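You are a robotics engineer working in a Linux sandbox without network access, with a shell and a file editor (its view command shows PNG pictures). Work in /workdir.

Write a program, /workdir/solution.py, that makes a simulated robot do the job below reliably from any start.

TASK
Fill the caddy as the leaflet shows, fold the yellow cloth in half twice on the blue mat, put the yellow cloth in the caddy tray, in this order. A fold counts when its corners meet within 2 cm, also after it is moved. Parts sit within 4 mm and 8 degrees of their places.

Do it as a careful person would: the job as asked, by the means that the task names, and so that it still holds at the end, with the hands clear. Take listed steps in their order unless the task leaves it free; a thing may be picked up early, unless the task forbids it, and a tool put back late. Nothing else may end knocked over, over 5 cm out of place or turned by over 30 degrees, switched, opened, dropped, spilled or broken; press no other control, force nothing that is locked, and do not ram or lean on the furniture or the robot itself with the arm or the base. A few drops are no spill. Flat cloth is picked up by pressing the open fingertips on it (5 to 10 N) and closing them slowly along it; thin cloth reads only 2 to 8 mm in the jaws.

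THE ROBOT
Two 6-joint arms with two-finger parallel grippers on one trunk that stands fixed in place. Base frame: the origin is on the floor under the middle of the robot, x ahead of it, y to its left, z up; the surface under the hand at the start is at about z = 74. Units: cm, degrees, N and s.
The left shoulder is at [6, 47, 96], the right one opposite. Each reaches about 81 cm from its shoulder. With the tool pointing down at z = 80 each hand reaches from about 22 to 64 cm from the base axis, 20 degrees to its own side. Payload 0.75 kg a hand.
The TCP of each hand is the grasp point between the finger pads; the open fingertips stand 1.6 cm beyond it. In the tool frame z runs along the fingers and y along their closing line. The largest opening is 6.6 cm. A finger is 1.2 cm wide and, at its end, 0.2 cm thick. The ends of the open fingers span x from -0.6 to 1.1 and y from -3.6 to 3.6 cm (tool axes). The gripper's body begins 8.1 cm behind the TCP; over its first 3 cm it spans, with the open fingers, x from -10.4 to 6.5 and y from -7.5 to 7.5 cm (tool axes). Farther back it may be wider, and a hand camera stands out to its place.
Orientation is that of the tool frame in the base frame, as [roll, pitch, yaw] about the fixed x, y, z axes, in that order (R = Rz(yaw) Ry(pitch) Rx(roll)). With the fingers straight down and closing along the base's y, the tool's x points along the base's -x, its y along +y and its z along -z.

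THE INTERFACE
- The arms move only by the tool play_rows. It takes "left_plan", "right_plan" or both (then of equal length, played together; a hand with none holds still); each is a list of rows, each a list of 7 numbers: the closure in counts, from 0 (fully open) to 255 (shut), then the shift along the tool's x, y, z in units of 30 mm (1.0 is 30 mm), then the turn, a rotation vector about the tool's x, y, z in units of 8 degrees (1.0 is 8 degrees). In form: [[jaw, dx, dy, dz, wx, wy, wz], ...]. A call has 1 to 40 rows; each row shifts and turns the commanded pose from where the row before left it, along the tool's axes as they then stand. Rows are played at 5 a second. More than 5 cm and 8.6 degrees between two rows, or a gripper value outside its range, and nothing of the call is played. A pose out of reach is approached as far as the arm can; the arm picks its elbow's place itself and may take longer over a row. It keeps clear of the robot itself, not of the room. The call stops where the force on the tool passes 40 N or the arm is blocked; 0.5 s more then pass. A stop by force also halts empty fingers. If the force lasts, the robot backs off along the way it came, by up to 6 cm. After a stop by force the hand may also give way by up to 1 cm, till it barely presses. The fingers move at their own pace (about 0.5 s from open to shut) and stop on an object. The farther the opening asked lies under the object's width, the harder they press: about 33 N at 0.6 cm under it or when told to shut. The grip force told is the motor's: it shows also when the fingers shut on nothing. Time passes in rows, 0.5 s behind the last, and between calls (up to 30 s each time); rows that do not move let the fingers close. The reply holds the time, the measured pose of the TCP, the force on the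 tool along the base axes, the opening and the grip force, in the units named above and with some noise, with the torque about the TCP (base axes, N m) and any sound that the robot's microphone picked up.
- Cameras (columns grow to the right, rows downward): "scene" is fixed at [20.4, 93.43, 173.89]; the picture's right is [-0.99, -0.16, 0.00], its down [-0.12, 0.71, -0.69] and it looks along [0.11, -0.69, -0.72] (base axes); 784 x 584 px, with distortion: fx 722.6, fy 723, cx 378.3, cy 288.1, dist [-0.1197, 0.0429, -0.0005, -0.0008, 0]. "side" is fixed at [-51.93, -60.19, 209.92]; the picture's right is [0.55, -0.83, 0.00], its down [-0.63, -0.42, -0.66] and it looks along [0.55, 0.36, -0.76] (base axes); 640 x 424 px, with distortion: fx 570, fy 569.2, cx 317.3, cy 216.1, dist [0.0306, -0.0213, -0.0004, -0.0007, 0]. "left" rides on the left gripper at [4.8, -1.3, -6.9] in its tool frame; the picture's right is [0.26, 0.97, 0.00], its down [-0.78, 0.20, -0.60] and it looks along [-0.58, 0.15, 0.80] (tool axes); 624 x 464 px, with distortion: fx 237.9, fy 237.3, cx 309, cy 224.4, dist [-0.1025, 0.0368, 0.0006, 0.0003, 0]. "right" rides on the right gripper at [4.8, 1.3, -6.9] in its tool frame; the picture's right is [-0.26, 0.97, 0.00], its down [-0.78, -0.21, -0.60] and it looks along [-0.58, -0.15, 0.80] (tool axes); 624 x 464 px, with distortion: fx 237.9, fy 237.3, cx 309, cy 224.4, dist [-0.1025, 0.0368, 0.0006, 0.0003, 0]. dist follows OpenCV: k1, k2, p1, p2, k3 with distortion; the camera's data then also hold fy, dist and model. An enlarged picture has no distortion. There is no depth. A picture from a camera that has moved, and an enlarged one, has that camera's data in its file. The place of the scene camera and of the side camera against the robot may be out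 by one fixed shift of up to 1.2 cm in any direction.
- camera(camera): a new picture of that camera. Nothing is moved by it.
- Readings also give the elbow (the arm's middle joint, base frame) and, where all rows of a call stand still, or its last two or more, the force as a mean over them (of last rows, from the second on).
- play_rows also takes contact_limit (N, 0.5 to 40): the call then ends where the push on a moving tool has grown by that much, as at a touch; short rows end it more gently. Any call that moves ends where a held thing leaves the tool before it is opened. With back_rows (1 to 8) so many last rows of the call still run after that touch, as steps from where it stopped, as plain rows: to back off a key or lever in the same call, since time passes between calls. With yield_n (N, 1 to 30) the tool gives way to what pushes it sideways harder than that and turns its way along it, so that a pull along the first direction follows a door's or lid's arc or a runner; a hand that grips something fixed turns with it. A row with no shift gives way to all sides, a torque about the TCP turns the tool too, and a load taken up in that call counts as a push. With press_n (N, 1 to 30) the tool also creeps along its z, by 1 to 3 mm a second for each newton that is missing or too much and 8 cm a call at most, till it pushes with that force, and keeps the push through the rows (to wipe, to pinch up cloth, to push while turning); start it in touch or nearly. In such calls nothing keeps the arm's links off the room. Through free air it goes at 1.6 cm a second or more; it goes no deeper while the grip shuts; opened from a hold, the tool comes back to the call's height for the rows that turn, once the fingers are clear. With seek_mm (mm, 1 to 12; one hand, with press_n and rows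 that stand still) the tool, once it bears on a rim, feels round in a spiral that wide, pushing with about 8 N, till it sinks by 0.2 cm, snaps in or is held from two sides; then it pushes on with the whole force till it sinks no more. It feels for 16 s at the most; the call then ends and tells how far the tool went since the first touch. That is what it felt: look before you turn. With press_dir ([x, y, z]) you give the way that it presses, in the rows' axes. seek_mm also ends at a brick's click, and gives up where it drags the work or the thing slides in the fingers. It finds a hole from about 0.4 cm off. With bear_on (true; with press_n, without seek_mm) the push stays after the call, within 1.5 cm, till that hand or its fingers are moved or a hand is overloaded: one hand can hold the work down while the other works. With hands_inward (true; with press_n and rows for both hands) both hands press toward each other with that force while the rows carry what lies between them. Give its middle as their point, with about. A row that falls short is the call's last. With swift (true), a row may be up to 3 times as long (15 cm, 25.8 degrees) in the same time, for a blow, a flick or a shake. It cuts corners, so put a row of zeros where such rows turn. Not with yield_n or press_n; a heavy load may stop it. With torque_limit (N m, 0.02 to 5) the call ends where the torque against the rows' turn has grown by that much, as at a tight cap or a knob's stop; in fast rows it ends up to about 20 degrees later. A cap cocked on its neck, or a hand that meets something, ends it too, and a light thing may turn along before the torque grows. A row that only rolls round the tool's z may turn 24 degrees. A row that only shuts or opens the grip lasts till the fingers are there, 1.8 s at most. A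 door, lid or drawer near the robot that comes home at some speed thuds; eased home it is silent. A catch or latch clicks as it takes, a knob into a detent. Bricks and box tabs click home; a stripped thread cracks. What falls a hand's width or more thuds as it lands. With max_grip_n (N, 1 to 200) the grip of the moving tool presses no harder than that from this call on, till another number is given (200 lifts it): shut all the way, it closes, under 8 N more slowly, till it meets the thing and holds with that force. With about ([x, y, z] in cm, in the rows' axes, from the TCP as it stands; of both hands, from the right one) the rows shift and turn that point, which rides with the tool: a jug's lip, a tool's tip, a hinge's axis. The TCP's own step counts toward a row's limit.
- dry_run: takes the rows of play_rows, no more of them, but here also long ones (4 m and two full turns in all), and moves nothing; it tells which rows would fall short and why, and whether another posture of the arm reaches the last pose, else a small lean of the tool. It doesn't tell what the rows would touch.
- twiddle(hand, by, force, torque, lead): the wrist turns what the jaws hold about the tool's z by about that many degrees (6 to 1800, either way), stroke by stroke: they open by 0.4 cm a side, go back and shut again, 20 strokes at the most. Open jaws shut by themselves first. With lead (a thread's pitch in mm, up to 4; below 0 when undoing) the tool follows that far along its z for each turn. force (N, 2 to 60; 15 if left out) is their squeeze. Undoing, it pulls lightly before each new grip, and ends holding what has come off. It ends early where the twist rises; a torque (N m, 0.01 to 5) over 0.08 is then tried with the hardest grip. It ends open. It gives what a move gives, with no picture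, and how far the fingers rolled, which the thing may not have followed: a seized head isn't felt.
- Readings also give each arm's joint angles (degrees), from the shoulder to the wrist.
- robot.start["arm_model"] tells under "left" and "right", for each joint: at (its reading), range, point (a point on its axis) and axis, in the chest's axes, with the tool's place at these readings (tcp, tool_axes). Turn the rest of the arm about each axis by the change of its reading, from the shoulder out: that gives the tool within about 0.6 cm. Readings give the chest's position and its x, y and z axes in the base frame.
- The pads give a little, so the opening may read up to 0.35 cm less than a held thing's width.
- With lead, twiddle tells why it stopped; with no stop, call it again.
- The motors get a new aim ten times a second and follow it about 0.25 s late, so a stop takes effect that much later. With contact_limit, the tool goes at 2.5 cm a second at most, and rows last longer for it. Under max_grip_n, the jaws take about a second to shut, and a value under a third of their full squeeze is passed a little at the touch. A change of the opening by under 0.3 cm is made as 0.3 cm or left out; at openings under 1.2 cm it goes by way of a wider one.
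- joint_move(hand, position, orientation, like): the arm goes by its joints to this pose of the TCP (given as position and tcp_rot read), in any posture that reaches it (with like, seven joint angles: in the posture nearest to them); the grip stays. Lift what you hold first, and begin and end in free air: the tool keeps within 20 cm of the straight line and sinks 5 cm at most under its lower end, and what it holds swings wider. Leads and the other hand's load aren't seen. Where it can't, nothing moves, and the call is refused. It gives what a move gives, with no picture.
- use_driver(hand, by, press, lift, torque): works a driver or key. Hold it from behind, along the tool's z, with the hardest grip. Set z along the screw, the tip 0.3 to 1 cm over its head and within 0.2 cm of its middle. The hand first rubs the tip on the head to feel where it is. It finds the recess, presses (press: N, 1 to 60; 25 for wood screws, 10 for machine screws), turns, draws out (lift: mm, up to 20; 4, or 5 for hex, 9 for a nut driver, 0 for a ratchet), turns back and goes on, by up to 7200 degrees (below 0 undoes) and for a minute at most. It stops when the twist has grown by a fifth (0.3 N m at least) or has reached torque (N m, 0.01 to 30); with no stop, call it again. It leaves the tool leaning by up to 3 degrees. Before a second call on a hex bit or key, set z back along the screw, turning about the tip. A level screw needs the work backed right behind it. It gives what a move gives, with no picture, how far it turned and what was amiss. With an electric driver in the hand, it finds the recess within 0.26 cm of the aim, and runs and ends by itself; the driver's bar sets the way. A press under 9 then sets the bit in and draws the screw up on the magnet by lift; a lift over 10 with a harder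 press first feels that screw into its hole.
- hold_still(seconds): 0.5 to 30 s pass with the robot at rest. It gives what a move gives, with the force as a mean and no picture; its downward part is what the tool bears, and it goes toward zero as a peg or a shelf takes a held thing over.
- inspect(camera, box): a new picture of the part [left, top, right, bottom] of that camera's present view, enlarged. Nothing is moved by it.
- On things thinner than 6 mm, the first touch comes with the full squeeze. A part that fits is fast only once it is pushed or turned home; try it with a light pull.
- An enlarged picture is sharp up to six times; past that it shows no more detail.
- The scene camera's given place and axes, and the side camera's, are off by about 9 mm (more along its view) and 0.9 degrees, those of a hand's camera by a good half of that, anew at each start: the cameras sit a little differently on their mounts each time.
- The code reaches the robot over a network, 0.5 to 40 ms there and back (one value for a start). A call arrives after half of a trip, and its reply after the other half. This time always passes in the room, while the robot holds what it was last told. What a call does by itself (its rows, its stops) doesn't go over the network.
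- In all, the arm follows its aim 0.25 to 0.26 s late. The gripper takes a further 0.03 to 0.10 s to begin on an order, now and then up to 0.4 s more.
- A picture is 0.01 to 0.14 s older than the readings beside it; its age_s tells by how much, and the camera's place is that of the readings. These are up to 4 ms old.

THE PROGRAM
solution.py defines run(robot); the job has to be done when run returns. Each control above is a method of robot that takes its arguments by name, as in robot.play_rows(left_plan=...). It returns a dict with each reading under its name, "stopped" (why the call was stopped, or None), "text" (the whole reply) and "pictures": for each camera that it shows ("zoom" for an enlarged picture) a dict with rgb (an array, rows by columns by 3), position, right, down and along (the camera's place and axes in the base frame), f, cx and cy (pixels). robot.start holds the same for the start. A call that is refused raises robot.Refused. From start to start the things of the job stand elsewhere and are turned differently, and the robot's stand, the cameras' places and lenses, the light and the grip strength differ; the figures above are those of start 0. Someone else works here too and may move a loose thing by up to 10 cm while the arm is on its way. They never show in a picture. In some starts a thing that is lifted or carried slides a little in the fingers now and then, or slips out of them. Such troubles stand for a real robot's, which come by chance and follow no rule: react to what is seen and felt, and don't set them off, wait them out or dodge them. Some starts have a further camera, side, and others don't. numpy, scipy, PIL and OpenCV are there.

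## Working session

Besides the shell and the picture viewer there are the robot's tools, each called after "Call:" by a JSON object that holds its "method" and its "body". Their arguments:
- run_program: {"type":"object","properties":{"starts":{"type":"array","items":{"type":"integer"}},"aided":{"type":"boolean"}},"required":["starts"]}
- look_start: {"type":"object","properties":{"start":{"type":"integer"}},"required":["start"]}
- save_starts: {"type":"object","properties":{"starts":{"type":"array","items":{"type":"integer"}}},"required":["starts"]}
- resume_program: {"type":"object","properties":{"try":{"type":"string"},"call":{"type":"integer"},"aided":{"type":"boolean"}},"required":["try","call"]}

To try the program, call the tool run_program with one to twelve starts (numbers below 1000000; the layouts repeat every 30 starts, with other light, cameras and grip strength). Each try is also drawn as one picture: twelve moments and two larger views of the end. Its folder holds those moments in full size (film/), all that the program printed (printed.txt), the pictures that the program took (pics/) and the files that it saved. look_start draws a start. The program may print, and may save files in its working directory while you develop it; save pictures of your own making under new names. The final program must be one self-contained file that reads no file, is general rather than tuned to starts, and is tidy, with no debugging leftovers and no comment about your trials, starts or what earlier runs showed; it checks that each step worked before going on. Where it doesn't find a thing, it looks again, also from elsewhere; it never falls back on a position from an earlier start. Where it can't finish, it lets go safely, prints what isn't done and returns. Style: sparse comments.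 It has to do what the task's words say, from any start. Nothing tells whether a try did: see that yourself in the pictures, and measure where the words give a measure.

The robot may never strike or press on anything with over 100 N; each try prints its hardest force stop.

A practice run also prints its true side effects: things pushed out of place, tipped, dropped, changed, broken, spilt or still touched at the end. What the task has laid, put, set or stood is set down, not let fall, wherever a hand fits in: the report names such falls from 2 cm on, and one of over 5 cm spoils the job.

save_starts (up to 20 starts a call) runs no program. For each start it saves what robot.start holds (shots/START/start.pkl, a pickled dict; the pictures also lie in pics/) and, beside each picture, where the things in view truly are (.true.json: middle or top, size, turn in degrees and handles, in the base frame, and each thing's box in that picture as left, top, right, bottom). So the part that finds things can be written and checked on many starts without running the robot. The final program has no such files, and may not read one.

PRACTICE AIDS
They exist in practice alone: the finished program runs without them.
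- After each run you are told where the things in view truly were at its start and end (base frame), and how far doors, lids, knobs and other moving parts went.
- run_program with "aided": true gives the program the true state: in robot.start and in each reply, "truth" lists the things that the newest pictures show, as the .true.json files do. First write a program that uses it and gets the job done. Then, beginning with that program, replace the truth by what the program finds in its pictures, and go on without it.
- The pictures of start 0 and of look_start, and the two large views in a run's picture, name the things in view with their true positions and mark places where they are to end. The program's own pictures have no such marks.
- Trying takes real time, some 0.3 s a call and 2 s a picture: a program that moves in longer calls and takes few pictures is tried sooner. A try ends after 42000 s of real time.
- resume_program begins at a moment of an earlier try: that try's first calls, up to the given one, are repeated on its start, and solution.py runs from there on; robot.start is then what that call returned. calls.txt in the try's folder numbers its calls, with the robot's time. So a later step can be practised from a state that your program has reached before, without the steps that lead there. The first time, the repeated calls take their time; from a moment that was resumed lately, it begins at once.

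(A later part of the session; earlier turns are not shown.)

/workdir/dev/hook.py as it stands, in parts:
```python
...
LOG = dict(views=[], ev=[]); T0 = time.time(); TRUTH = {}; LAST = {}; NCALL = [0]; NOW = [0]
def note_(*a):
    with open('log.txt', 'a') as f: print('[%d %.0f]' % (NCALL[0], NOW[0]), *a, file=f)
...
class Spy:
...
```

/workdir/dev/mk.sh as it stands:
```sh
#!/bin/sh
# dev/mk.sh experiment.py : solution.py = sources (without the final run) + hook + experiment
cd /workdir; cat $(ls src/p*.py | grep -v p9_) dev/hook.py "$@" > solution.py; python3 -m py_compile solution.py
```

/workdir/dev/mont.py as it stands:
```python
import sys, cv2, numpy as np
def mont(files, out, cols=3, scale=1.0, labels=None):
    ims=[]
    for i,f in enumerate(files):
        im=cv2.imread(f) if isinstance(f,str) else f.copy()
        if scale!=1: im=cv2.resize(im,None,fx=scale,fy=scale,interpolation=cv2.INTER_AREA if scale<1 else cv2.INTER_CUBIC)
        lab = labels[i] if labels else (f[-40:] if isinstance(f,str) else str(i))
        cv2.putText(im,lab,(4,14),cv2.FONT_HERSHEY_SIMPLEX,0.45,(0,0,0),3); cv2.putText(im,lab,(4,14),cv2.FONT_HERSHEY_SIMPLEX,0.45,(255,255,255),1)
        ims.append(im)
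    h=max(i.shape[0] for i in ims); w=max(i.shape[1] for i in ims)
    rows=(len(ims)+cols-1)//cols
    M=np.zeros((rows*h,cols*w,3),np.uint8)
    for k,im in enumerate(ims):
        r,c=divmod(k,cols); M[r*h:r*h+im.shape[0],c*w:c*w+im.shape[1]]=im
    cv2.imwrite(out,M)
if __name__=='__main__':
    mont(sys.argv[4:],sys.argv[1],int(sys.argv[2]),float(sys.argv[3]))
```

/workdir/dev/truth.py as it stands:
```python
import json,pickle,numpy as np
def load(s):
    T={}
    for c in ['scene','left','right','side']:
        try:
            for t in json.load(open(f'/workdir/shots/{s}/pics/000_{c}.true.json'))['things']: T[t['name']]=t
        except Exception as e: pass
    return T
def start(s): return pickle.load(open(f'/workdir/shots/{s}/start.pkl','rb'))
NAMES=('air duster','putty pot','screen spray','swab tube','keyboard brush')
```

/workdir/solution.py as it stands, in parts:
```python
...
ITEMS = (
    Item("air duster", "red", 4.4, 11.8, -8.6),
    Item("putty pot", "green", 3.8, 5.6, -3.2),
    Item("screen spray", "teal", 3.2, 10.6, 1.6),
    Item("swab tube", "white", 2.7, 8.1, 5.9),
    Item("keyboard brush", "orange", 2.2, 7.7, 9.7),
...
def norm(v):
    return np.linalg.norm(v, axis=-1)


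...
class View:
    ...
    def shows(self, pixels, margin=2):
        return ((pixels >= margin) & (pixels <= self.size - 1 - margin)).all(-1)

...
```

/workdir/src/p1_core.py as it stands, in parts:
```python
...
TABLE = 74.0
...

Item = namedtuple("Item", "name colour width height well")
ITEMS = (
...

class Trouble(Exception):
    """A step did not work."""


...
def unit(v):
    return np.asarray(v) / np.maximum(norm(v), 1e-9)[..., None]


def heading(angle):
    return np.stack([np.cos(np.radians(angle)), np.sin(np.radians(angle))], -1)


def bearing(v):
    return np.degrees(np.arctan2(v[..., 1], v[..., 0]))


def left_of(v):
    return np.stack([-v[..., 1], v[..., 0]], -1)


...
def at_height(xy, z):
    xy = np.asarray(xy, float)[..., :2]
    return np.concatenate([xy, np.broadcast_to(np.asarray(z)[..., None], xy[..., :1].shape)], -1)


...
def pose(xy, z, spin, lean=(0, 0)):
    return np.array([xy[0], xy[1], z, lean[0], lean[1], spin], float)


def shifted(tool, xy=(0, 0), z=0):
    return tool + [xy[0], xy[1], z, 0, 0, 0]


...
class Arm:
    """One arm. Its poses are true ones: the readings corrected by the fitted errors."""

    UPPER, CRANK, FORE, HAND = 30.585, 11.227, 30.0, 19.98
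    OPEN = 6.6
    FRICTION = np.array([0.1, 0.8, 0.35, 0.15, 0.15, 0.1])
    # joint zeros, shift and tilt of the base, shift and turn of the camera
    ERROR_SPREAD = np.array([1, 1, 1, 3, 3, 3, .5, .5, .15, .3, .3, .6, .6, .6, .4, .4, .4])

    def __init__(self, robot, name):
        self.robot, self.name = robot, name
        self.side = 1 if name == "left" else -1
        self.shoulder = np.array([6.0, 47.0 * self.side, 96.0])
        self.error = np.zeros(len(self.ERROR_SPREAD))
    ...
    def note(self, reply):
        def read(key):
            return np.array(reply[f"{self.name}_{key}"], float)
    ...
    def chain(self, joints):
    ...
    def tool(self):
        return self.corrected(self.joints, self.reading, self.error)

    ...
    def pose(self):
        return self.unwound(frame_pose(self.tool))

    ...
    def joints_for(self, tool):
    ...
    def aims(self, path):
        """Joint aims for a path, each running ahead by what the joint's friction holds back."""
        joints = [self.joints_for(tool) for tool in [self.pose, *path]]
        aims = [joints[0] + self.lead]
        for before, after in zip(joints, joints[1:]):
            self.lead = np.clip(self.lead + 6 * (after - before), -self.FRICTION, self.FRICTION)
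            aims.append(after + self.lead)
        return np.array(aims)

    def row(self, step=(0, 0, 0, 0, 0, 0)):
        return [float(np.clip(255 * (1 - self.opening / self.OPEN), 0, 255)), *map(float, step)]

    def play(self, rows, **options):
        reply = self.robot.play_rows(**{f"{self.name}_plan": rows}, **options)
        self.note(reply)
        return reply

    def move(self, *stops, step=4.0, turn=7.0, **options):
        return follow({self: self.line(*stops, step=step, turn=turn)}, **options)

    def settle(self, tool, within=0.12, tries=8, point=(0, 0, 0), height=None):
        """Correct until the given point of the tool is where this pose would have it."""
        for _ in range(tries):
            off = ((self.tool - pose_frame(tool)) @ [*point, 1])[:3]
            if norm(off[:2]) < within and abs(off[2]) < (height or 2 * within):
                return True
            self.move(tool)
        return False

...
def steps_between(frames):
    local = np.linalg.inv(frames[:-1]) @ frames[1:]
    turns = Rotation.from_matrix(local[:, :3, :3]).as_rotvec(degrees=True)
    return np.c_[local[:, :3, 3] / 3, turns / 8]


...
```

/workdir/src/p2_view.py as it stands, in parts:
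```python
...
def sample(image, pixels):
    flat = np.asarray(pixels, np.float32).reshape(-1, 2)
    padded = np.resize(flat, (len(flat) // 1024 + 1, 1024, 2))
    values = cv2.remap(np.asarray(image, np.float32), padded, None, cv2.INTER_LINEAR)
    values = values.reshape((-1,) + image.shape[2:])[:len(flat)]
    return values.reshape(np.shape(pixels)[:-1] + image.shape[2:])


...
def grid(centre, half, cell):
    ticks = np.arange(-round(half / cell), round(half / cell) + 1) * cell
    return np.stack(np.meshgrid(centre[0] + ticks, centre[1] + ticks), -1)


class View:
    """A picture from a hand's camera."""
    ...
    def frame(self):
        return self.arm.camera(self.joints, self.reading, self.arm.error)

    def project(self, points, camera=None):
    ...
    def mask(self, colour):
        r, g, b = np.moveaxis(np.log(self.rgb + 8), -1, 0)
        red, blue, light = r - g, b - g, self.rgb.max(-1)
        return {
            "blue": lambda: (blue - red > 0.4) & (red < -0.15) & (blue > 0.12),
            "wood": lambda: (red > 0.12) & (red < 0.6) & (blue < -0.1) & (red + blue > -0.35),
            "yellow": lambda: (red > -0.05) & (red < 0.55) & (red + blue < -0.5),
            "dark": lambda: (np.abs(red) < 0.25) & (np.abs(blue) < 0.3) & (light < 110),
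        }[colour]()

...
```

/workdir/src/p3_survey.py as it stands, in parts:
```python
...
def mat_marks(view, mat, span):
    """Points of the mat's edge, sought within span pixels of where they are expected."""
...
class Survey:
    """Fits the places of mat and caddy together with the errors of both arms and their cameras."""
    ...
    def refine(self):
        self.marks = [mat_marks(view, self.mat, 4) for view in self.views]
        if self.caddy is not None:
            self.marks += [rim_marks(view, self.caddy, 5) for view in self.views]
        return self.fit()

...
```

Call:
{"method": "run_program", "body": {"starts": [28], "aided": true}}

```text
start 28: the program ran to its end; ended at 93 s after 79 calls; force stops 0; side effects: none; picture: runs/009_start28/film.png
truly, at the start (base frame, cm): air duster middle [40.6, 4.7, 79.9], turned 163.0 degrees; putty pot middle [31.5, -13.9, 76.8], turned 180.0 degrees; screen spray middle [37.8, -17.7, 79.3], turned 122.0 degrees; swab tube middle [35.3, 0.0, 78.0], turned -108.0 degrees; keyboard brush middle [40.1, -6.1, 77.8], turned -96.0 degrees; yellow cloth middle [61.1, 35.5, 76.1], its own corners [[50.3, 36.9, 75.3], [54.7, 33.1, 74.3], [67.8, 27.2, 74.3], [67.8, 46.5, 77.9]], 28% lying open; blue mat top [59.4, 29.1, 74.2], turned -101.0 degrees; caddy tray top [54.7, -5.7, 74.4], turned -101.0 degrees; caddy middle [57.6, -6.2, 75.5], turned -101.0 degrees
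truly, at the end (base frame, cm): air duster middle [40.6, 4.7, 79.9], turned 163.0 degrees; putty pot middle [31.5, -13.9, 76.8], turned 180.0 degrees; screen spray middle [37.8, -17.7, 79.3], turned 122.0 degrees; swab tube middle [35.3, 0.0, 78.0], turned -108.0 degrees; keyboard brush middle [40.1, -6.1, 77.8], turned -96.0 degrees; yellow cloth middle [61.1, 35.5, 76.1], its own corners [[50.3, 36.9, 75.3], [54.7, 33.1, 74.3], [67.8, 27.2, 74.3], [67.8, 46.5, 77.9]], 28% lying open; blue mat top [59.4, 29.1, 74.2], turned -101.0 degrees; caddy tray top [54.7, -5.7, 74.4], turned -101.0 degrees; caddy middle [57.6, -6.2, 75.5], turned -101.0 degrees; leaflet middle [91.0, 12.6, 87.3], turned -113.0 degrees
truly, parts that move: white spares box right front ear turns from 90 (shut) to 0 (open) degrees: -0 at the start, -0 to -0 on the way, -0 at the end; white spares box right side turns from 90 (shut) to 0 (open) degrees: 0 at the start, 0 to 0 on the way, 0 at the end; white spares box right back ear turns from 90 (shut) to 0 (open) degrees: 0 at the start, 0 to 0 on the way, 0 at the end; white spares box right lid wing turns from 90 (shut) to 0 (open) degrees: 0 at the start, 0 to 0 on the way, 0 at the end; white spares box inner wall turns from 90 (shut) to 0 (open) degrees: 0 at the start, 0 to 0 on the way, 0 at the end; white spares box wall top turns from 90 (shut) to 0 (open) degrees: -0 at the start, -0 to -0 on the way, -0 at the end; white spares box front wall turns from 90 (shut) to 0 (open) degrees: -0 at the start, -0 to -0 on the way, -0 at the end
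fit 0.09 [ 0.41 -0.49 -0.29] [ 0.27 -0.47 -0.41] t 62.5 55
```

```bash
cd /workdir && cat runs/009_start28/log.txt; ls runs/009_start28/pics | head -12; cat > dev/off.py <<'E'
import sys, glob, pickle, os
sys.path.insert(0,'/workdir/dev')
exec(''.join(open(f).read() for f in sorted(glob.glob('/workdir/src/p*.py'))))
from mont import mont
import truth as TR
np.set_printoptions(precision=2,suppress=True,linewidth=200)
class Rb: pass
def load(run, state=True):
    run = sorted(glob.glob('/workdir/runs/'+run))[-1]
    D=pickle.load(open(run+'/log.pkl','rb')); rb=Rb(); rb.start=D['start']
    arms={n:Arm(rb,n) for n in ('left','right')}
    if state and 'state' in D: arms['left'].error=D['state']['L']; arms['right'].error=D['state']['R']
    fs=[f for f in sorted(glob.glob(run+'/pics/*.png')) if '/000_' not in f]
    def view(i):
        l=D['views'][i]; a=arms[l['cam']]; a.note(l['reply'])
        v=View(a,dict(l['pic'],rgb=cv2.imread(fs[i])[...,::-1].copy())); v.call=l['call']; v.truth={t['name']:t for t in l['reply'].get('truth') or []}; v.tool=a.tool; v.log=l; v.file=fs[i]
        return v
    D.update(arms=arms,view=view,n=len(D['views']),files=fs,run=run)
    return D
def bgr(v): return cv2.imread(v.file)
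def dots(im,px,col=(0,0,255),r=1,k=1):
    for p in np.reshape(px,(-1,2)):
        if np.abs(p).max()<5000: cv2.circle(im,(int((p[0]*k+(k-1)/2)*16),int((p[1]*k+(k-1)/2)*16)),int(r*16),col,-1,cv2.LINE_AA,4)
E
cat > dev/cov.py <<'E'
from off import *
for run in sys.argv[1:]:
    D=load(run); A=list(D['arms'].values()); S=Survey(A); S.mat,S.caddy=D['state']['mat'],D['state']['caddy']; S.views=[D['view'](i) for i in range(21)]
    print(run,S.refine()); sd=np.sqrt(np.diag(S.cov))
    for i,a in enumerate(A): print(a.name,a.error,'\n  sd',sd[6+17*i:23+17*i])
ims=[]
for v in S.views[1:]:
    im=bgr(v)
    for m in S.marks:
        if m.view is v and len(m.points): dots(im,v.project(m.rays,np.eye(4)),r=2)
    dots(im,v.project(np.array([[x,y,1.6,1] for x in (-.6,.6) for y in (-3.3,3.3)])@v.tool[:3].T),(0,255,0),3)
    ims.append(im[:330])
mont(ims,'view/a.png',5,.5)
E
python3 dev/cov.py 009_start28
```

```text
[49 70] 0 95 30 [0.23 0.27 0.84] [-0.02 -0.04 -0.72] [-0.05 -0.12 -0.89] [-0.03  0.02  0.19] [-0.07  0.06  0.23] [0.13 0.15 0.09]
[54 73] 0 90 30 [0.05 0.12 1.25] [-0.02  0.09  0.03] [ 0.02 -0.05  0.04] [ 0.01 -0.08 -0.21] [-0.03 -0.01 -0.28] [-0.03 -0.05 -0.34]
[59 77] 0.5 90 30 [ 0.04 -0.04  0.41] [-0.06  0.15 -0.02] [-0.21 -0.   -0.48] [-0.02 -0.12 -0.44] [ 0.09 -0.07  0.04] [-0.06  0.08  0.12]
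[64 81] 0 90.5 30 [-0.05  0.06 -0.53] [-0.07  0.04 -0.17] [0.08 0.02 0.17] [ 0.09 -0.08  0.03] [ 0.08 -0.08  0.37] [0.18 0.08 0.03]
[69 85] 5 95 50 [ 0.04 -0.2  -0.22] [-0.01 -0.09 -0.16] [-0.03  0.03  0.11] [-0.09  0.18  0.26] [0.04 0.05 0.29] [ 0.41 -0.1  -0.2 ]
[74 89] 5 90 50 [0.12 0.28 0.91] [ 0.03  0.08 -0.07] [-0.1  -0.22 -0.77] [ 0.11 -0.06 -0.16] [-0.01 -0.05 -0.36] [-0.12 -0.15  0.16]
[79 93] 4.7 90 50 [-0.1   0.07 -0.21] [-0.09  0.05  0.02] [-0.1  -0.04 -0.08] [ 0.21 -0.15  0.46] [0.01 0.04 0.3 ] [ 0.16  0.01 -0.01]
000_left.json
000_left.png
000_right.json
000_right.png
000_scene.json
000_scene.png
000_side.json
000_side.png
003_left.json
003_left.png
006_left.json
006_left.png
009_start28 0.09045293487079864
left [ 0.32  0.02 -0.25 -1.55 -0.68  1.01  0.17 -0.14  0.16 -0.09  0.24  0.09 -0.1  -0.27 -0.01 -0.35 -0.08] 
  sd [0.37 0.03 0.02 0.   0.01 0.39 0.46 0.35 0.02 0.02 0.02 0.04 0.01 0.01 0.01 0.23 0.31]
right [ 0.84 -0.1  -0.25 -3.69 -0.24 -2.97 -0.18  0.14 -0.08 -0.17  0.26 -0.58 -0.28  0.09  0.11  0.42  0.24] 
  sd [0.37 0.08 0.05 0.01 0.02 0.39 0.46 0.35 0.04 0.03 0.05 0.04 0.01 0.01 0.02 0.23 0.32]
```

View /workdir/view/a.png

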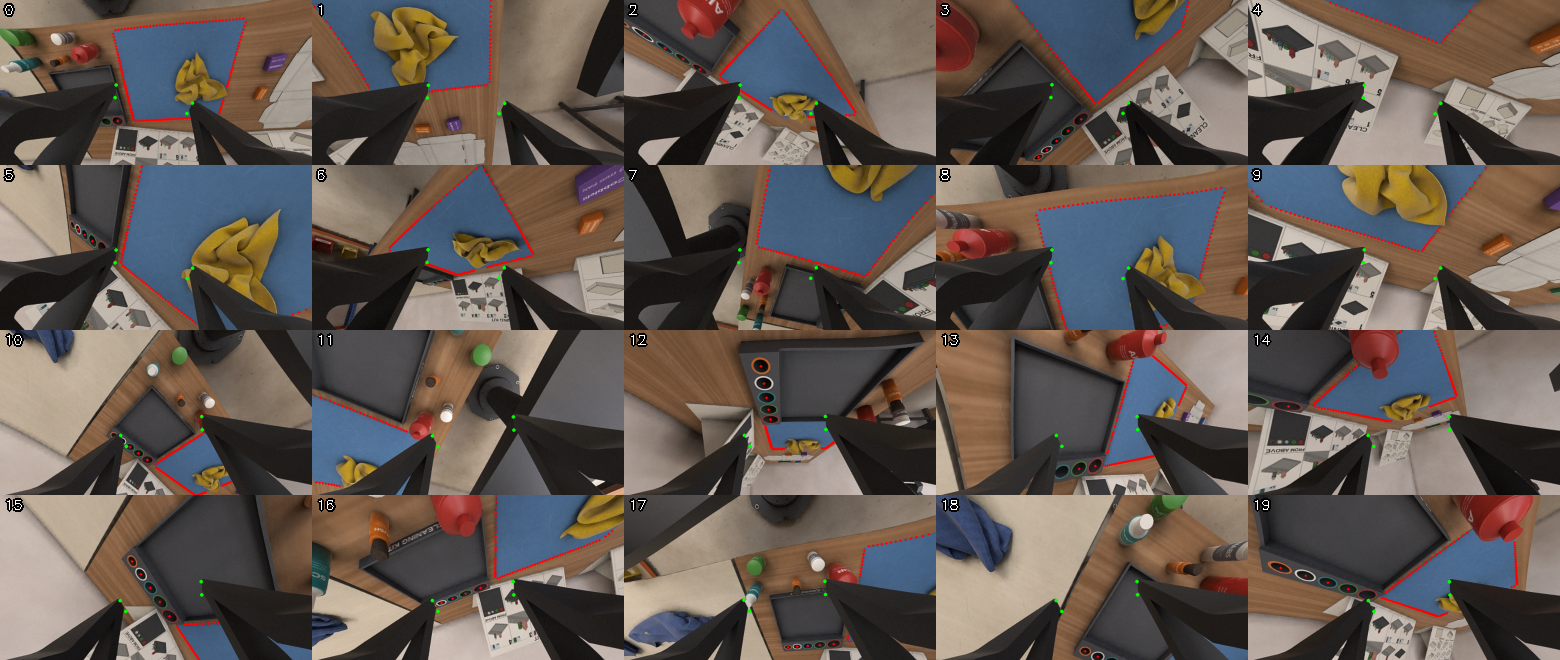

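```bash
cd /workdir && cat > dev/x2.py <<'E'
def run(robot):
    robot = Spy(robot); R = Arm(robot, 'right'); out = []
    o = heading(40); tool = pose(R.shoulder[:2] + 64 * o, 93, 40, 30 * o)
    R.FRICTION = np.zeros(6)
    R.move(shifted(tool, z=5)); R.move(tool); q0 = R.joints_for(tool); aim = q0.copy()
    def rec(tag): out.append((tag, NOW[0], aim - q0, R.joints_for(R.pose) - q0, R.joints - q0, R.pose - tool, R.force))
    def step(d, wait=0):
        nonlocal aim
        R.play([R.row(steps_between(R.chain(np.array([aim, aim + d])))[0])] + [R.row()] * wait); aim = aim + d; rec('step')
    rec('a')
    for n in (1, 1, 5, 15): R.play([R.row()] * n); rec('still')
    for t in (2, 8): R.note(robot.hold_still(seconds=t)); rec('hold')
    d = np.array([.1, -.3, .2, .2, .2, .2])
    for sg in (1, -1):
        for _ in range(10): step(sg * d)
    for sg in (1, -1, 1):
        step(sg * 7 * d)
        for n in (1, 3): R.play([R.row()] * n); rec('still')
    for e in out: note_(e[0], '%.1f' % e[1], e[2][:3], (e[3] - e[2]), e[5][:3], e[6].round(0))
    note_(R.play([R.row()])['text'])
E
dev/mk.sh dev/x2.py
```

```text
(no output)
```

Call:
{"method": "run_program", "body": {"starts": [0], "aided": true}}

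```text
start 0: the program ran to its end; ended at 44 s after 38 calls; force stops 0; side effects: none; picture: runs/010_start0/film.png
truly, at the start (base frame, cm): air duster middle [32.5, -5.3, 79.9], turned -26.0 degrees; putty pot middle [27.5, -19.3, 76.8], turned 145.0 degrees; screen spray middle [33.4, -12.1, 79.3], turned 169.0 degrees; swab tube middle [28.5, -10.8, 78.0], turned -97.0 degrees; keyboard brush middle [26.7, -27.7, 77.8], turned -112.0 degrees; yellow cloth middle [53.8, 16.8, 76.0], its own corners [[41.8, 19.5, 75.6], [45.9, 15.8, 74.3], [55.4, 5.0, 74.3], [58.7, 21.7, 77.6]], 29% lying open; blue mat top [50.5, 17.5, 74.2], turned -100.0 degrees; caddy tray top [46.5, -17.3, 74.4], turned -100.0 degrees; caddy middle [49.5, -17.8, 75.5], turned -100.0 degrees
truly, at the end (base frame, cm): air duster middle [32.5, -5.3, 79.9], turned -26.0 degrees; putty pot middle [27.5, -19.3, 76.8], turned 145.0 degrees; screen spray middle [33.4, -12.1, 79.3], turned 169.0 degrees; swab tube middle [28.5, -10.8, 78.0], turned -97.0 degrees; keyboard brush middle [26.7, -27.7, 77.8], turned -112.0 degrees; yellow cloth middle [53.8, 16.8, 76.0], its own corners [[41.8, 19.5, 75.6], [45.9, 15.8, 74.3], [55.4, 5.0, 74.3], [58.7, 21.7, 77.6]], 29% lying open; blue mat top [50.5, 17.5, 74.2], turned -100.0 degrees; caddy tray top [46.5, -17.3, 74.4], turned -100.0 degrees; caddy middle [49.5, -17.8, 75.5], turned -100.0 degrees; leaflet middle [77.9, -18.1, 87.3], turned -106.0 degrees
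```

```bash
cd /workdir && cut -d' ' -f3- runs/010_start0/log.txt | tr -s ' '
```

```text
a 3.1 [0. 0. 0.] [ 0. 0.44 -1.41 0. 0.17 -0.17] [0.34 0.29 0.46] [1. 2. 3.]
still 3.8 [0. 0. 0.] [-0.05 0.5 -1.35 0.04 0.05 -0.24] [0.38 0.26 0.37] [3. 2. 5.]
still 4.6 [0. 0. 0.] [-0.05 0.5 -1.35 0.04 0.05 -0.24] [0.38 0.26 0.37] [2. 3. 4.]
still 6.1 [0. 0. 0.] [-0.05 0.5 -1.35 0.04 0.05 -0.24] [0.38 0.26 0.37] [2. 3. 3.]
still 9.6 [0. 0. 0.] [-0.05 0.5 -1.35 0.04 0.05 -0.24] [0.38 0.26 0.37] [2. 3. 4.]
hold 12.2 [0. 0. 0.] [-0.05 0.5 -1.35 0.04 0.05 -0.24] [0.38 0.26 0.37] [2. 2. 4.]
hold 20.7 [0. 0. 0.] [-0.05 0.5 -1.34 0.04 0.03 -0.24] [0.38 0.26 0.36] [2. 2. 4.]
step 21.4 [ 0.1 -0.3 0.2] [-0.13 0.71 -1.09 -0.18 -0.22 -0.41] [0.26 0.18 0.16] [5. 4. 4.]
step 22.2 [ 0.2 -0.6 0.4] [-0.27 1.02 -1.24 0.15 -0.48 -0.63] [0.19 0.26 0.13] [4. 4. 2.]
step 22.9 [ 0.3 -0.9 0.6] [-0.29 1.31 -1.24 -0.1 -0.57 -0.72] [ 0.06 0.25 -0.02] [6. 4. 1.]
step 23.6 [ 0.4 -1.2 0.8] [-0.13 1.62 -1.05 -0.32 -0.48 0.01] [-0.3 0.31 -0.35] [ 7. 5. -0.]
step 24.4 [ 0.5 -1.5 1. ] [-0.22 1.92 -1.18 -0.01 -0.16 -0.13] [-0.54 0.31 -0.48] [ 6. 3. -2.]
step 25.1 [ 0.6 -1.8 1.2] [-0.27 2.12 -1.01 -0.1 -0.43 -0.35] [-0.68 0.3 -0.61] [12. 9. 0.]
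step 25.8 [ 0.7 -2.1 1.4] [-0.2 2.53 -1.28 -0.34 -0.48 -0.29] [-0.82 0.42 -0.71] [11. 8. -1.]
step 26.7 [ 0.8 -2.4 1.6] [-0.28 2.77 -1.34 -0.33 0.13 -0.3 ] [-1.1 0.29 -0.87] [ 8. 6. -2.]
step 27.4 [ 0.9 -2.7 1.8] [-0.31 2.9 -1.45 -0.25 -0.12 -0.35] [-1.21 0.4 -0.74] [14. 12. 0.]
step 28.1 [ 1. -3. 2.] [-0.27 2.67 -1.05 -0.33 -0.29 -0.39] [-1.49 0.41 -0.56] [13. 12. -0.]
step 28.9 [ 0.9 -2.7 1.8] [-0.14 2.34 -0.83 -0.02 -0.1 -0.05] [-1.54 0.46 -0.54] [ 5. 4. -1.]
step 29.6 [ 0.8 -2.4 1.6] [-0.05 1.98 -0.48 0.21 -0.26 -0.52] [-1.49 0.49 -0.52] [ 1. 1. -2.]
step 30.4 [ 0.7 -2.1 1.4] [-0.02 1.8 -1.1 0.3 0.24 -0.49] [-1.26 0.55 -0.15] [-6. -5. -3.]
step 31.1 [ 0.6 -1.8 1.2] [ 0.09 1.45 -0.97 0.16 0.08 -0.18] [-1.1 0.58 0.02] [-2. -2. -0.]
step 31.8 [ 0.5 -1.5 1. ] [-0.01 1.22 -0.91 0.48 0.26 -0.41] [-0.93 0.47 0.04] [-8. -6. -2.]
step 32.6 [ 0.4 -1.2 0.8] [ 0.06 0.9 -1.12 0.12 0.5 -0.16] [-0.7 0.42 0.33] [-10. -9. -2.]
step 33.3 [ 0.3 -0.9 0.6] [ 0.16 0.61 -0.99 -0.13 0.38 0.03] [-0.52 0.4 0.43] [-7. -6. 0.]
step 34.0 [ 0.2 -0.6 0.4] [ 0.07 0.4 -0.83 0.12 0.33 -0.05] [-0.33 0.31 0.4 ] [-9. -7. -0.]
step 34.8 [ 0.1 -0.3 0.2] [ 0.11 0.61 -1.08 0.11 0.57 0.06] [-0.15 0.3 0.13] [-12. -9. -1.]
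step 35.5 [0. 0. 0.] [ 0.09 0.37 -0.93 0.07 -0.04 0.04] [0.18 0.31 0.24] [-5. -3. 3.]
step 36.3 [ 0.7 -2.1 1.4] [-0.24 2.49 -1.9 -0.39 0.08 -0.37] [-0.73 0.42 -0.34] [ 9. 7. -1.]
still 37.1 [ 0.7 -2.1 1.4] [-0.25 2.4 -1.73 -0.13 0.09 -0.36] [-0.82 0.43 -0.36] [ 6. 4. -1.]
still 38.2 [ 0.7 -2.1 1.4] [-0.25 2.4 -1.73 -0.13 0.09 -0.36] [-0.82 0.43 -0.36] [ 7. 5. -1.]
step 38.9 [0. 0. 0.] [ 0.11 0.62 -1.22 0.06 0.7 0.23] [0.07 0.24 0.03] [-12. -10. -2.]
still 39.7 [0. 0. 0.] [ 0.08 0.75 -1.36 0.14 0.71 0.07] [ 0.11 0.26 -0.02] [-11. -10. -0.]
still 40.8 [0. 0. 0.] [ 0.08 0.75 -1.36 0.14 0.71 0.07] [ 0.11 0.26 -0.02] [-12. -10. -2.]
step 41.6 [ 0.7 -2.1 1.4] [-0.21 2.84 -1.84 -0.33 -0.04 -0.29] [-0.77 0.45 -0.75] [14. 11. -1.]
still 42.4 [ 0.7 -2.1 1.4] [-0.21 2.73 -1.46 -0.33 -0.21 -0.29] [-0.84 0.4 -0.86] [13. 11. -1.]
still 43.5 [ 0.7 -2.1 1.4] [-0.21 2.73 -1.46 -0.33 -0.21 -0.29] [-0.84 0.4 -0.86] [14. 12. -1.]
time: 44.2
6.82, 107.99]
-0.4, 180.0]
2.7, -1.1]
[-1.14, 2.18, -1.23]
0.09, 0.02]


[61.1, 22.5, 0.0, 54.9, 0.0, 103.6, 61.0]
32.11, 121.41]
-5.46, 92.14]
28.2, -141.5]
12.0, -0.3]
[14.17, 11.46, -1.17]
-0.17, 0.04]


[40.5, 42.1, 0.0, 56.5, 1.0, 53.2, 1.1]
-31.09, 114.29]
allow a turn about the tool's z of: [170.0, -170.0]
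[0.01, -0.01, 96.0]
[[1.0, 0.0, 0.0], [0.0, 1.0, 0.0], [0.0, 0.0, 1.0]]
```

```bash
cd /workdir
python3 - <<'E'
import sys; sys.path.insert(0,'dev')
from off import *
D=load('009_start28'); T=TR.load(28); ims=[]
V=[D['view'](i) for i in range(21)]
for it in ITEMS:
    c=np.array(T[it.name]['centre'])+[.27,-.4,0]; L=[]
    for v in V:
        p=v.project(np.array([c-[0,0,it.height/2],c+[0,0,it.height/2]]))
        if v.shows(p,5).all() and p[:,1].max()<200: L.append((-norm(p[0]-p[1]),id(v),v,p))
    L.sort(key=lambda e:e[0])
    for _,_,v,p in (L[:3]+L[-2:]+L*5)[:5]:
        ims.append(cv2.getRectSubPix(bgr(v),(130,130),tuple(map(float,p.mean(0)))))
mont([ims[5*j+i] for i in range(5) for j in range(5)][:20],'view/a.png',5,2)
E
```

```text
(no output)
```

View /workdir/view/a.png

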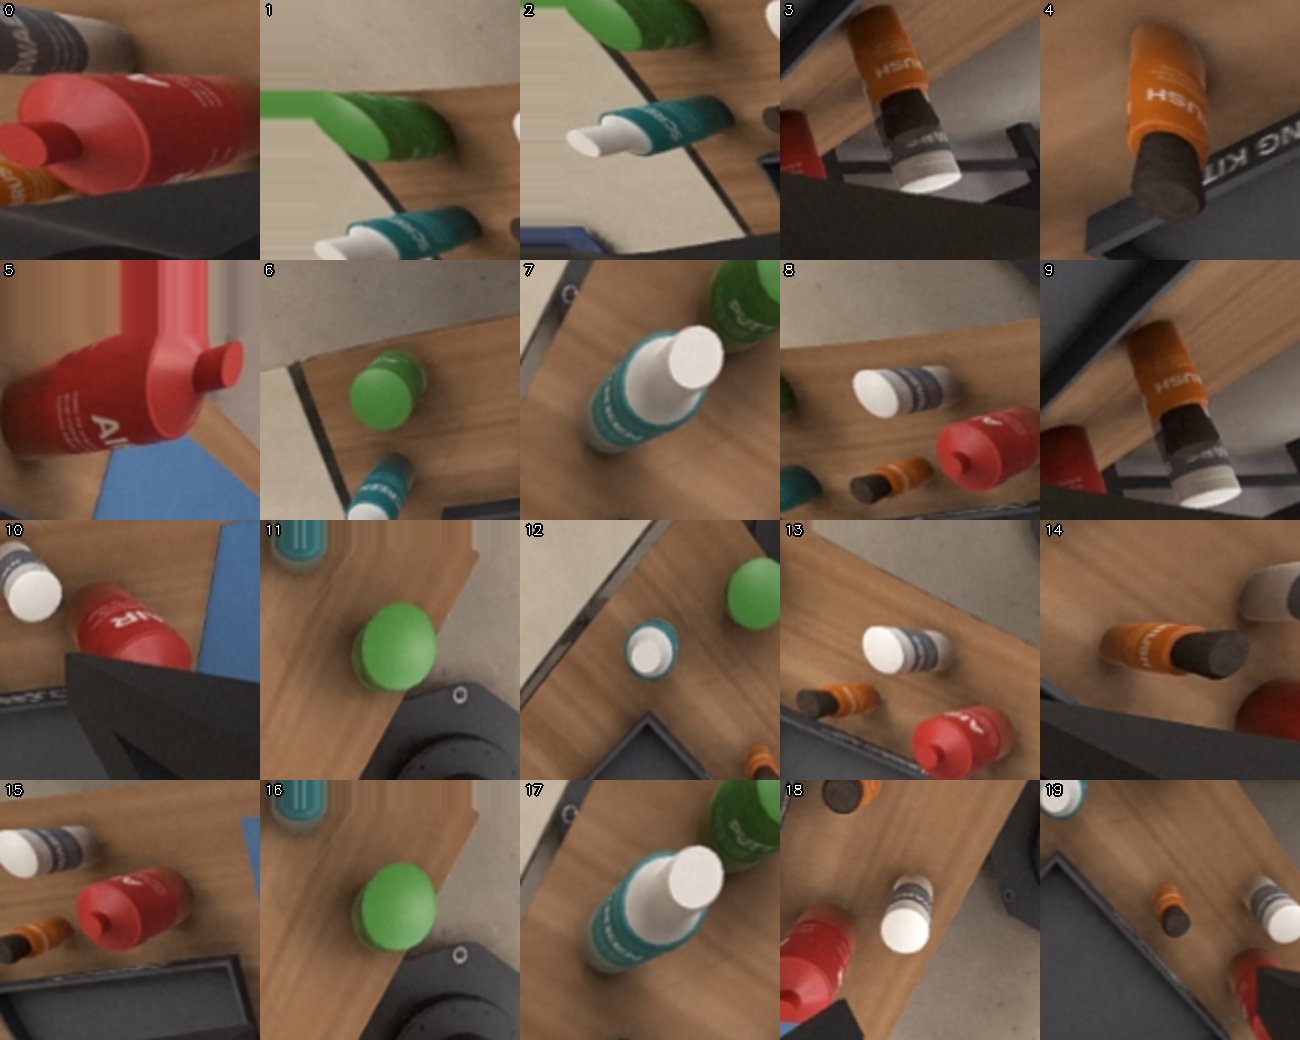

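```bash
cd /workdir && python3 - <<'E'
p='src/p1_core.py'; s=open(p).read()
a=s.index('Item = namedtuple'); b=s.index('class Trouble')
s=s[:a]+'''# In the leaflet's order. Each is a round body with a cap; well is its place along the caddy's row.
Item = namedtuple("Item", "name colour label width shoulder cap cap_width height well")
ITEMS = (
    Item("air duster", "red", "red", 4.4, 9.6, "red", 1.4, 11.8, -8.6),
    Item("putty pot", "green", "green", 3.8, 5.6, "green", 3.8, 5.6, -3.2),
    Item("screen spray", "teal", "teal", 3.2, 7.8, "white", 1.7, 10.6, 1.6),
    Item("swab tube", "white", "dark", 2.7, 8.1, "white", 2.7, 8.1, 5.9),
    Item("keyboard brush", "orange", "orange", 2.2, 5.4, "dark", 1.8, 7.7, 9.7),
)


'''+s[b:]
s=s.replace("FRICTION = np.array([0.1, 0.8, 0.35, 0.15, 0.15, 0.1])","FRICTION = np.array([0.15, 1.0, 0.4, 0.2, 0.25, 0.15])").replace("self.lead + 6 * (after - before)","self.lead + 3 * (after - before)")
s=s.replace("            self.move(tool)\n        return False","            self.move(tool, wait=1)\n        return False")
open(p,'w').write(s)
p='src/p2_view.py'; s=open(p).read()
s=s.replace('''            "dark": lambda: (np.abs(red) < 0.25) & (np.abs(blue) < 0.3) & (light < 110),
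''','''            "red": lambda: (red > 0.6) & (blue > -0.35),
            "green": lambda: (red < -0.12) & (blue < -0.3),
            "teal": lambda: (red < -0.35) & (np.abs(blue) < 0.25),
            "orange": lambda: (red > 0.5) & (blue < -0.6),
            "white": lambda: grey & (light > 150),
            "dark": lambda: grey & (light < 125),
''').replace("        return {\n            \"blue\"","        grey = (np.abs(red - 0.08) < 0.25) & (np.abs(blue + 0.03) < 0.27)\n        return {\n            \"blue\"")
open(p,'w').write(s)
E
cat > src/p4_items.py <<'E'

# ---------------------------------------------------------------- finding the items

def item_evidence(view, item, spots):
    """For each spot, how well the picture shows the item standing there, from 0 to 1."""
    camera = view.frame
    near = unit(camera[:2, 3] - spots[..., :2])
    aside = left_of(near)

    def share(colour, points):
        mask = view.mask(colour)
        return np.mean([sample(mask, view.project(spots + at_height(a * near + b * aside, z), camera))
                        for a, b, z in points], 0)

    body, cap = item.width / 2, item.cap_width / 2
    label = share(item.label, [(*(body * heading(a)), z * item.shoulder)
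                               for a in (-40, 0, 40) for z in (0.45, 0.6)])
    top = share(item.cap, [(*(0.5 * cap * heading(a)), item.height) for a in range(0, 360, 90)])
    beside = share(item.cap, [(*((body + 0.6) * heading(a)), item.height) for a in (100, 150, 210, 260)])
    return (0.3 + 0.7 * label) * top * (1 - beside) * (label > 0)


def outline_contrast(view, item, spots):
    """For each spot, how sharply the colour changes across the outline of the item standing there."""
    camera = view.frame
    offset = camera[:3, 3] - spots.mean(0)
    near = bearing(offset)
    body, cap = item.width / 2, item.cap_width / 2
    flank = np.degrees(np.arccos(min(body / norm(offset[:2]), 1)))
    marks = [(body, near + side * flank, z) for side in (-1, 1) for z in np.linspace(0.4, 1, 7) * item.shoulder]
    marks += [(r, near + a, z) for r, z in ((cap, item.height), (body, item.shoulder))
              for a in np.linspace(flank, 360 - flank, 14)]
    radius, angle, z = np.transpose(marks)
    inner, outer = (sample(np.sqrt(view.rgb), view.project(
        spots[:, None] + at_height((radius[:, None] + gap) * heading(angle), z), camera))
        for gap in np.array([-1, 1]) * norm(offset) / 200)
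    shown = (inner.min(-1) > 0) & (outer.min(-1) > 0)
    return np.sqrt(norm(inner - outer))[:, shown.all(0)].sum(1)


def find_item(views, item, near, span, foot=TABLE):
    """Where the item stands upright within span of near, or None."""
    spots = at_height(grid(near, span, 0.4).reshape(-1, 2), foot)
    evidence = np.array([item_evidence(view, item, spots) for view in views])
    best = evidence.sum(0).argmax()
    witnesses = [view for view, e in zip(views, evidence[:, best]) if e > 0.35]
    if len(witnesses) < min(2, (len(views) + 1) // 2):
        return None
    spots = at_height(grid(spots[best], 0.9, 0.05).reshape(-1, 2), foot)
    return spots[sum(outline_contrast(view, item, spots) for view in witnesses).argmax(), :2]

E
python3 - <<'E'
import sys,time; sys.path.insert(0,'dev')
from off import *
D=load('009_start28'); T=TR.load(28); ims=[]
V=[D['view'](i) for i in range(21)]
for it in ITEMS:
    t=time.time(); c=find_item(V[11:],it,D['state']['caddy'],40); print(it.name,c-T[it.name]['centre'][:2],round(time.time()-t,1),*[(x-c) if x is not None else '-' for x in [find_item([v],it,c,12) for v in V]])
    c=at_height(c,TABLE); L=[]
    for v in V:
        p=v.project(np.array([c,c+[0,0,it.height]]))
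        if v.shows(p,5).all() and item_evidence(v,it,c[None])[0]>.5: L.append((-norm(p[0]-p[1]),id(v),v,p))
    L.sort(key=lambda e:e[0])
    for _,_,v,p in L[:2]:
        o=p.mean(0).round()-55; im=cv2.resize(cv2.getRectSubPix(bgr(v),(111,111),tuple(map(float,o+55))),None,fx=3,fy=3,interpolation=cv2.INTER_CUBIC)
        for r,z in ((it.width/2,0),(it.width/2,it.shoulder),(it.cap_width/2,it.height)): dots(im,v.project(c+at_height(r*heading(np.arange(0,360,15)),z))-o,(255,255,0),1,3)
        ims.append(im)
mont([ims[2*j+i] for i in range(2) for j in range(5)],'view/a.png',5,1)
E
```

```text
air duster [ 0.32 -0.42] 0.8 [ 0.1  -0.15] [ 0.  -0.1] - [0.05 0.  ] [ 2.05 -0.1 ] - - - [-0.05  0.  ] [-0.05  0.05] - [ 1.65 -3.3 ] [0. 0.] - [ 0.35 -1.2 ] - - - [-1.55  0.7 ] - [-0.05  0.1 ]
putty pot [ 0.17 -0.32] 0.8 - [-0.1 -0.6] - - - - - - [0.1  0.15] - - [0. 0.] [0. 0.] - - - - - [0. 0.] [-0.15  0.2 ] -
screen spray [ 0.22 -0.22] 0.8 [2.45 1.4 ] [0.05 0.1 ] - - - - - - - - - [ 0.15 -0.1 ] - - - - - [ 0.3 -0.5] [-0.1   0.15] [ 0.   -0.05] -
swab tube [ 0.27 -0.32] 0.8 [ 0.05 -0.05] [0.05 0.05] - - - - - - [0.05 0.  ] [-1.35 11.9 ] - [0. 0.] [0. 0.] [ 0.1 -0.2] [9.75 1.35] - - [  7.75 -12.7 ] [0.05 0.05] - -Traceback (most recent call last):
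  File "<stdin>", line 6, in <module>
TypeError: unsupported operand type(s) for -: 'NoneType' and 'list'
```

View /workdir/view/a.png

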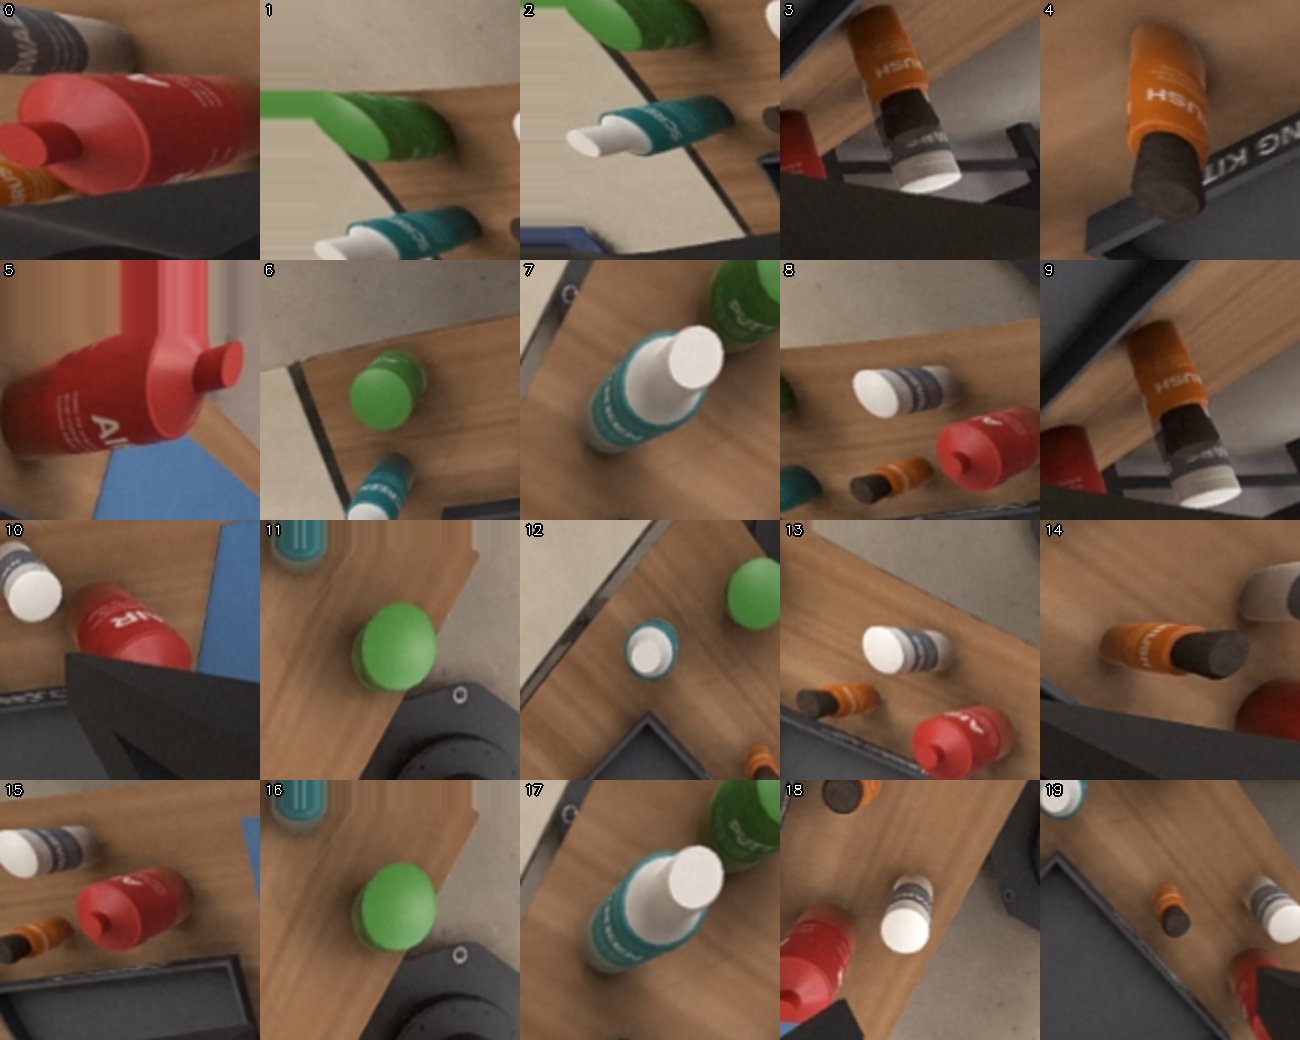

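```bash
cd /workdir && python3 - <<'E'
import sys,time; sys.path.insert(0,'dev')
from off import *
rows=[]
def lc(rgb):
    g=np.log(rgb+8); return np.stack([g[...,0]-g[...,1],g[...,2]-g[...,1],rgb.max(-1)],-1)
for s in range(30):
    rb=Rb(); rb.start=TR.start(s)
    for n in ('left','right'):
        v=View(Arm(rb,n),rb.start['pictures'][n]); T=TR.load(s)
        S=Survey([v.arm,Arm(rb,n)]); S.mat=np.r_[T['blue mat']['top'][:2],T['blue mat']['yaw']]
        m=mat_marks(v,S.mat,30)
        if len(m.points)<12: continue
        px=v.project(m.rays,np.eye(4)); b=np.median(sample(v.rgb,px-6*m.normals),0); w=np.median(sample(v.rgb,px+6*m.normals),0)
        y=v.rgb[v.mask('yellow')]; y=np.median(y,0)
        rows.append(np.r_[lc(b),lc(w),lc(y),lc(w)[:2]-lc(b)[:2],b,w])
rows=np.array(rows); print(len(rows)); print(np.percentile(rows,[0,10,50,90,100],axis=0))
D=load('009_start28'); T=TR.load(28); V=[D['view'](i) for i in range(21)]
for it in ITEMS:
    c=np.r_[np.array(T[it.name]['centre'][:2])+[.27,-.35],TABLE]; top=[];lab=[]
    for v in [V[i] for i in (1,11,12,18,19)]:
        near=unit(v.frame[:2,3]-c[:2]); p=v.project(np.array([c+[0,0,it.height],c+np.r_[near*it.width/2,.5*it.shoulder]]))
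        if v.shows(p,5).all(): a,b=lc(sample(v.rgb,p)); top.append(a); lab.append(b)
    print(it.name,'top',*top,'\n   label',*lab)
E
```

```text
60
[[ -0.42   0.19 103.99   0.2   -0.43  91.75    nan    nan    nan   0.54  -0.62  55.22  77.49 103.99  91.75  66.36  46.63]
 [ -0.36   0.22 116.27   0.24  -0.37 103.37    nan    nan    nan   0.58  -0.6   62.47  89.49 116.27 103.37  77.13  53.76]
 [ -0.32   0.25 135.07   0.29  -0.33 129.56    nan    nan    nan   0.61  -0.58  74.23 104.09 135.07 129.56  95.28  65.46]
 [ -0.29   0.29 171.55   0.32  -0.28 165.87    nan    nan    nan   0.62  -0.56  93.27 129.21 171.55 165.87 119.24  85.76]
 [ -0.25   0.31 211.8    0.35  -0.26 207.38    nan    nan    nan   0.64  -0.49 117.13 168.44 211.8  207.38 160.9  110.07]]
air duster top [  1.02  -0.13 164.9 ] [ 0.1  -0.08 34.65] [  1.1   -0.13 180.32] [ 0.05 -0.03 43.87] 
   label [  1.    -0.17 107.78] [ 0.95 -0.15 98.08] [  1.17  -0.19 126.03] [  0.85  -0.09 138.5 ]
putty pot top [ -0.47  -0.72 131.04] [ -0.44  -0.64 130.59] [ -0.38  -0.57 152.65] [ -0.49  -0.71 121.99] 
   label [-0.43 -0.79 61.43] [ 0.03 -0.54 63.52] [-0.05 -0.48 76.37] [-0.47 -0.72 77.85]
screen spray top [  0.03  -0.06 215.72] [  0.05  -0.04 212.71] [  0.04  -0.04 201.8 ] [  0.04  -0.04 224.4 ] 
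   label [-0.59 -0.02 69.47] [ -0.31  -0.02 106.57] [-0.56  0.03 89.59] [-0.33 -0.08 73.19]
swab tube top [  0.03  -0.06 216.94] [  0.04  -0.04 222.65] [  0.03  -0.03 246.22] [  0.04  -0.04 217.05] 
   label [ 0.12 -0.01 67.17] [ 0.09 -0.05 76.67] [ 0.12 -0.05 92.1 ] [ 0.04  0.01 96.12]
keyboard brush top [ 0.18 -0.16 58.89] [ 0.16 -0.13 62.06] [ 0.18 -0.14 66.99] [ 0.17 -0.12 56.8 ] [ 0.17 -0.13 63.84] 
   label [  0.6   -0.78 106.99] [  0.56  -0.65 126.95] [  0.52  -0.53 163.05] [  0.64  -0.98 146.78] [  0.59  -0.72 105.98]
numpy/_core/fromnumeric.py:3860: RuntimeWarning: Mean of empty slice.
  return _methods._mean(a, axis=axis, dtype=dtype,
numpy/_core/_methods.py:136: RuntimeWarning: invalid value encountered in divide
  ret = um.true_divide(
```

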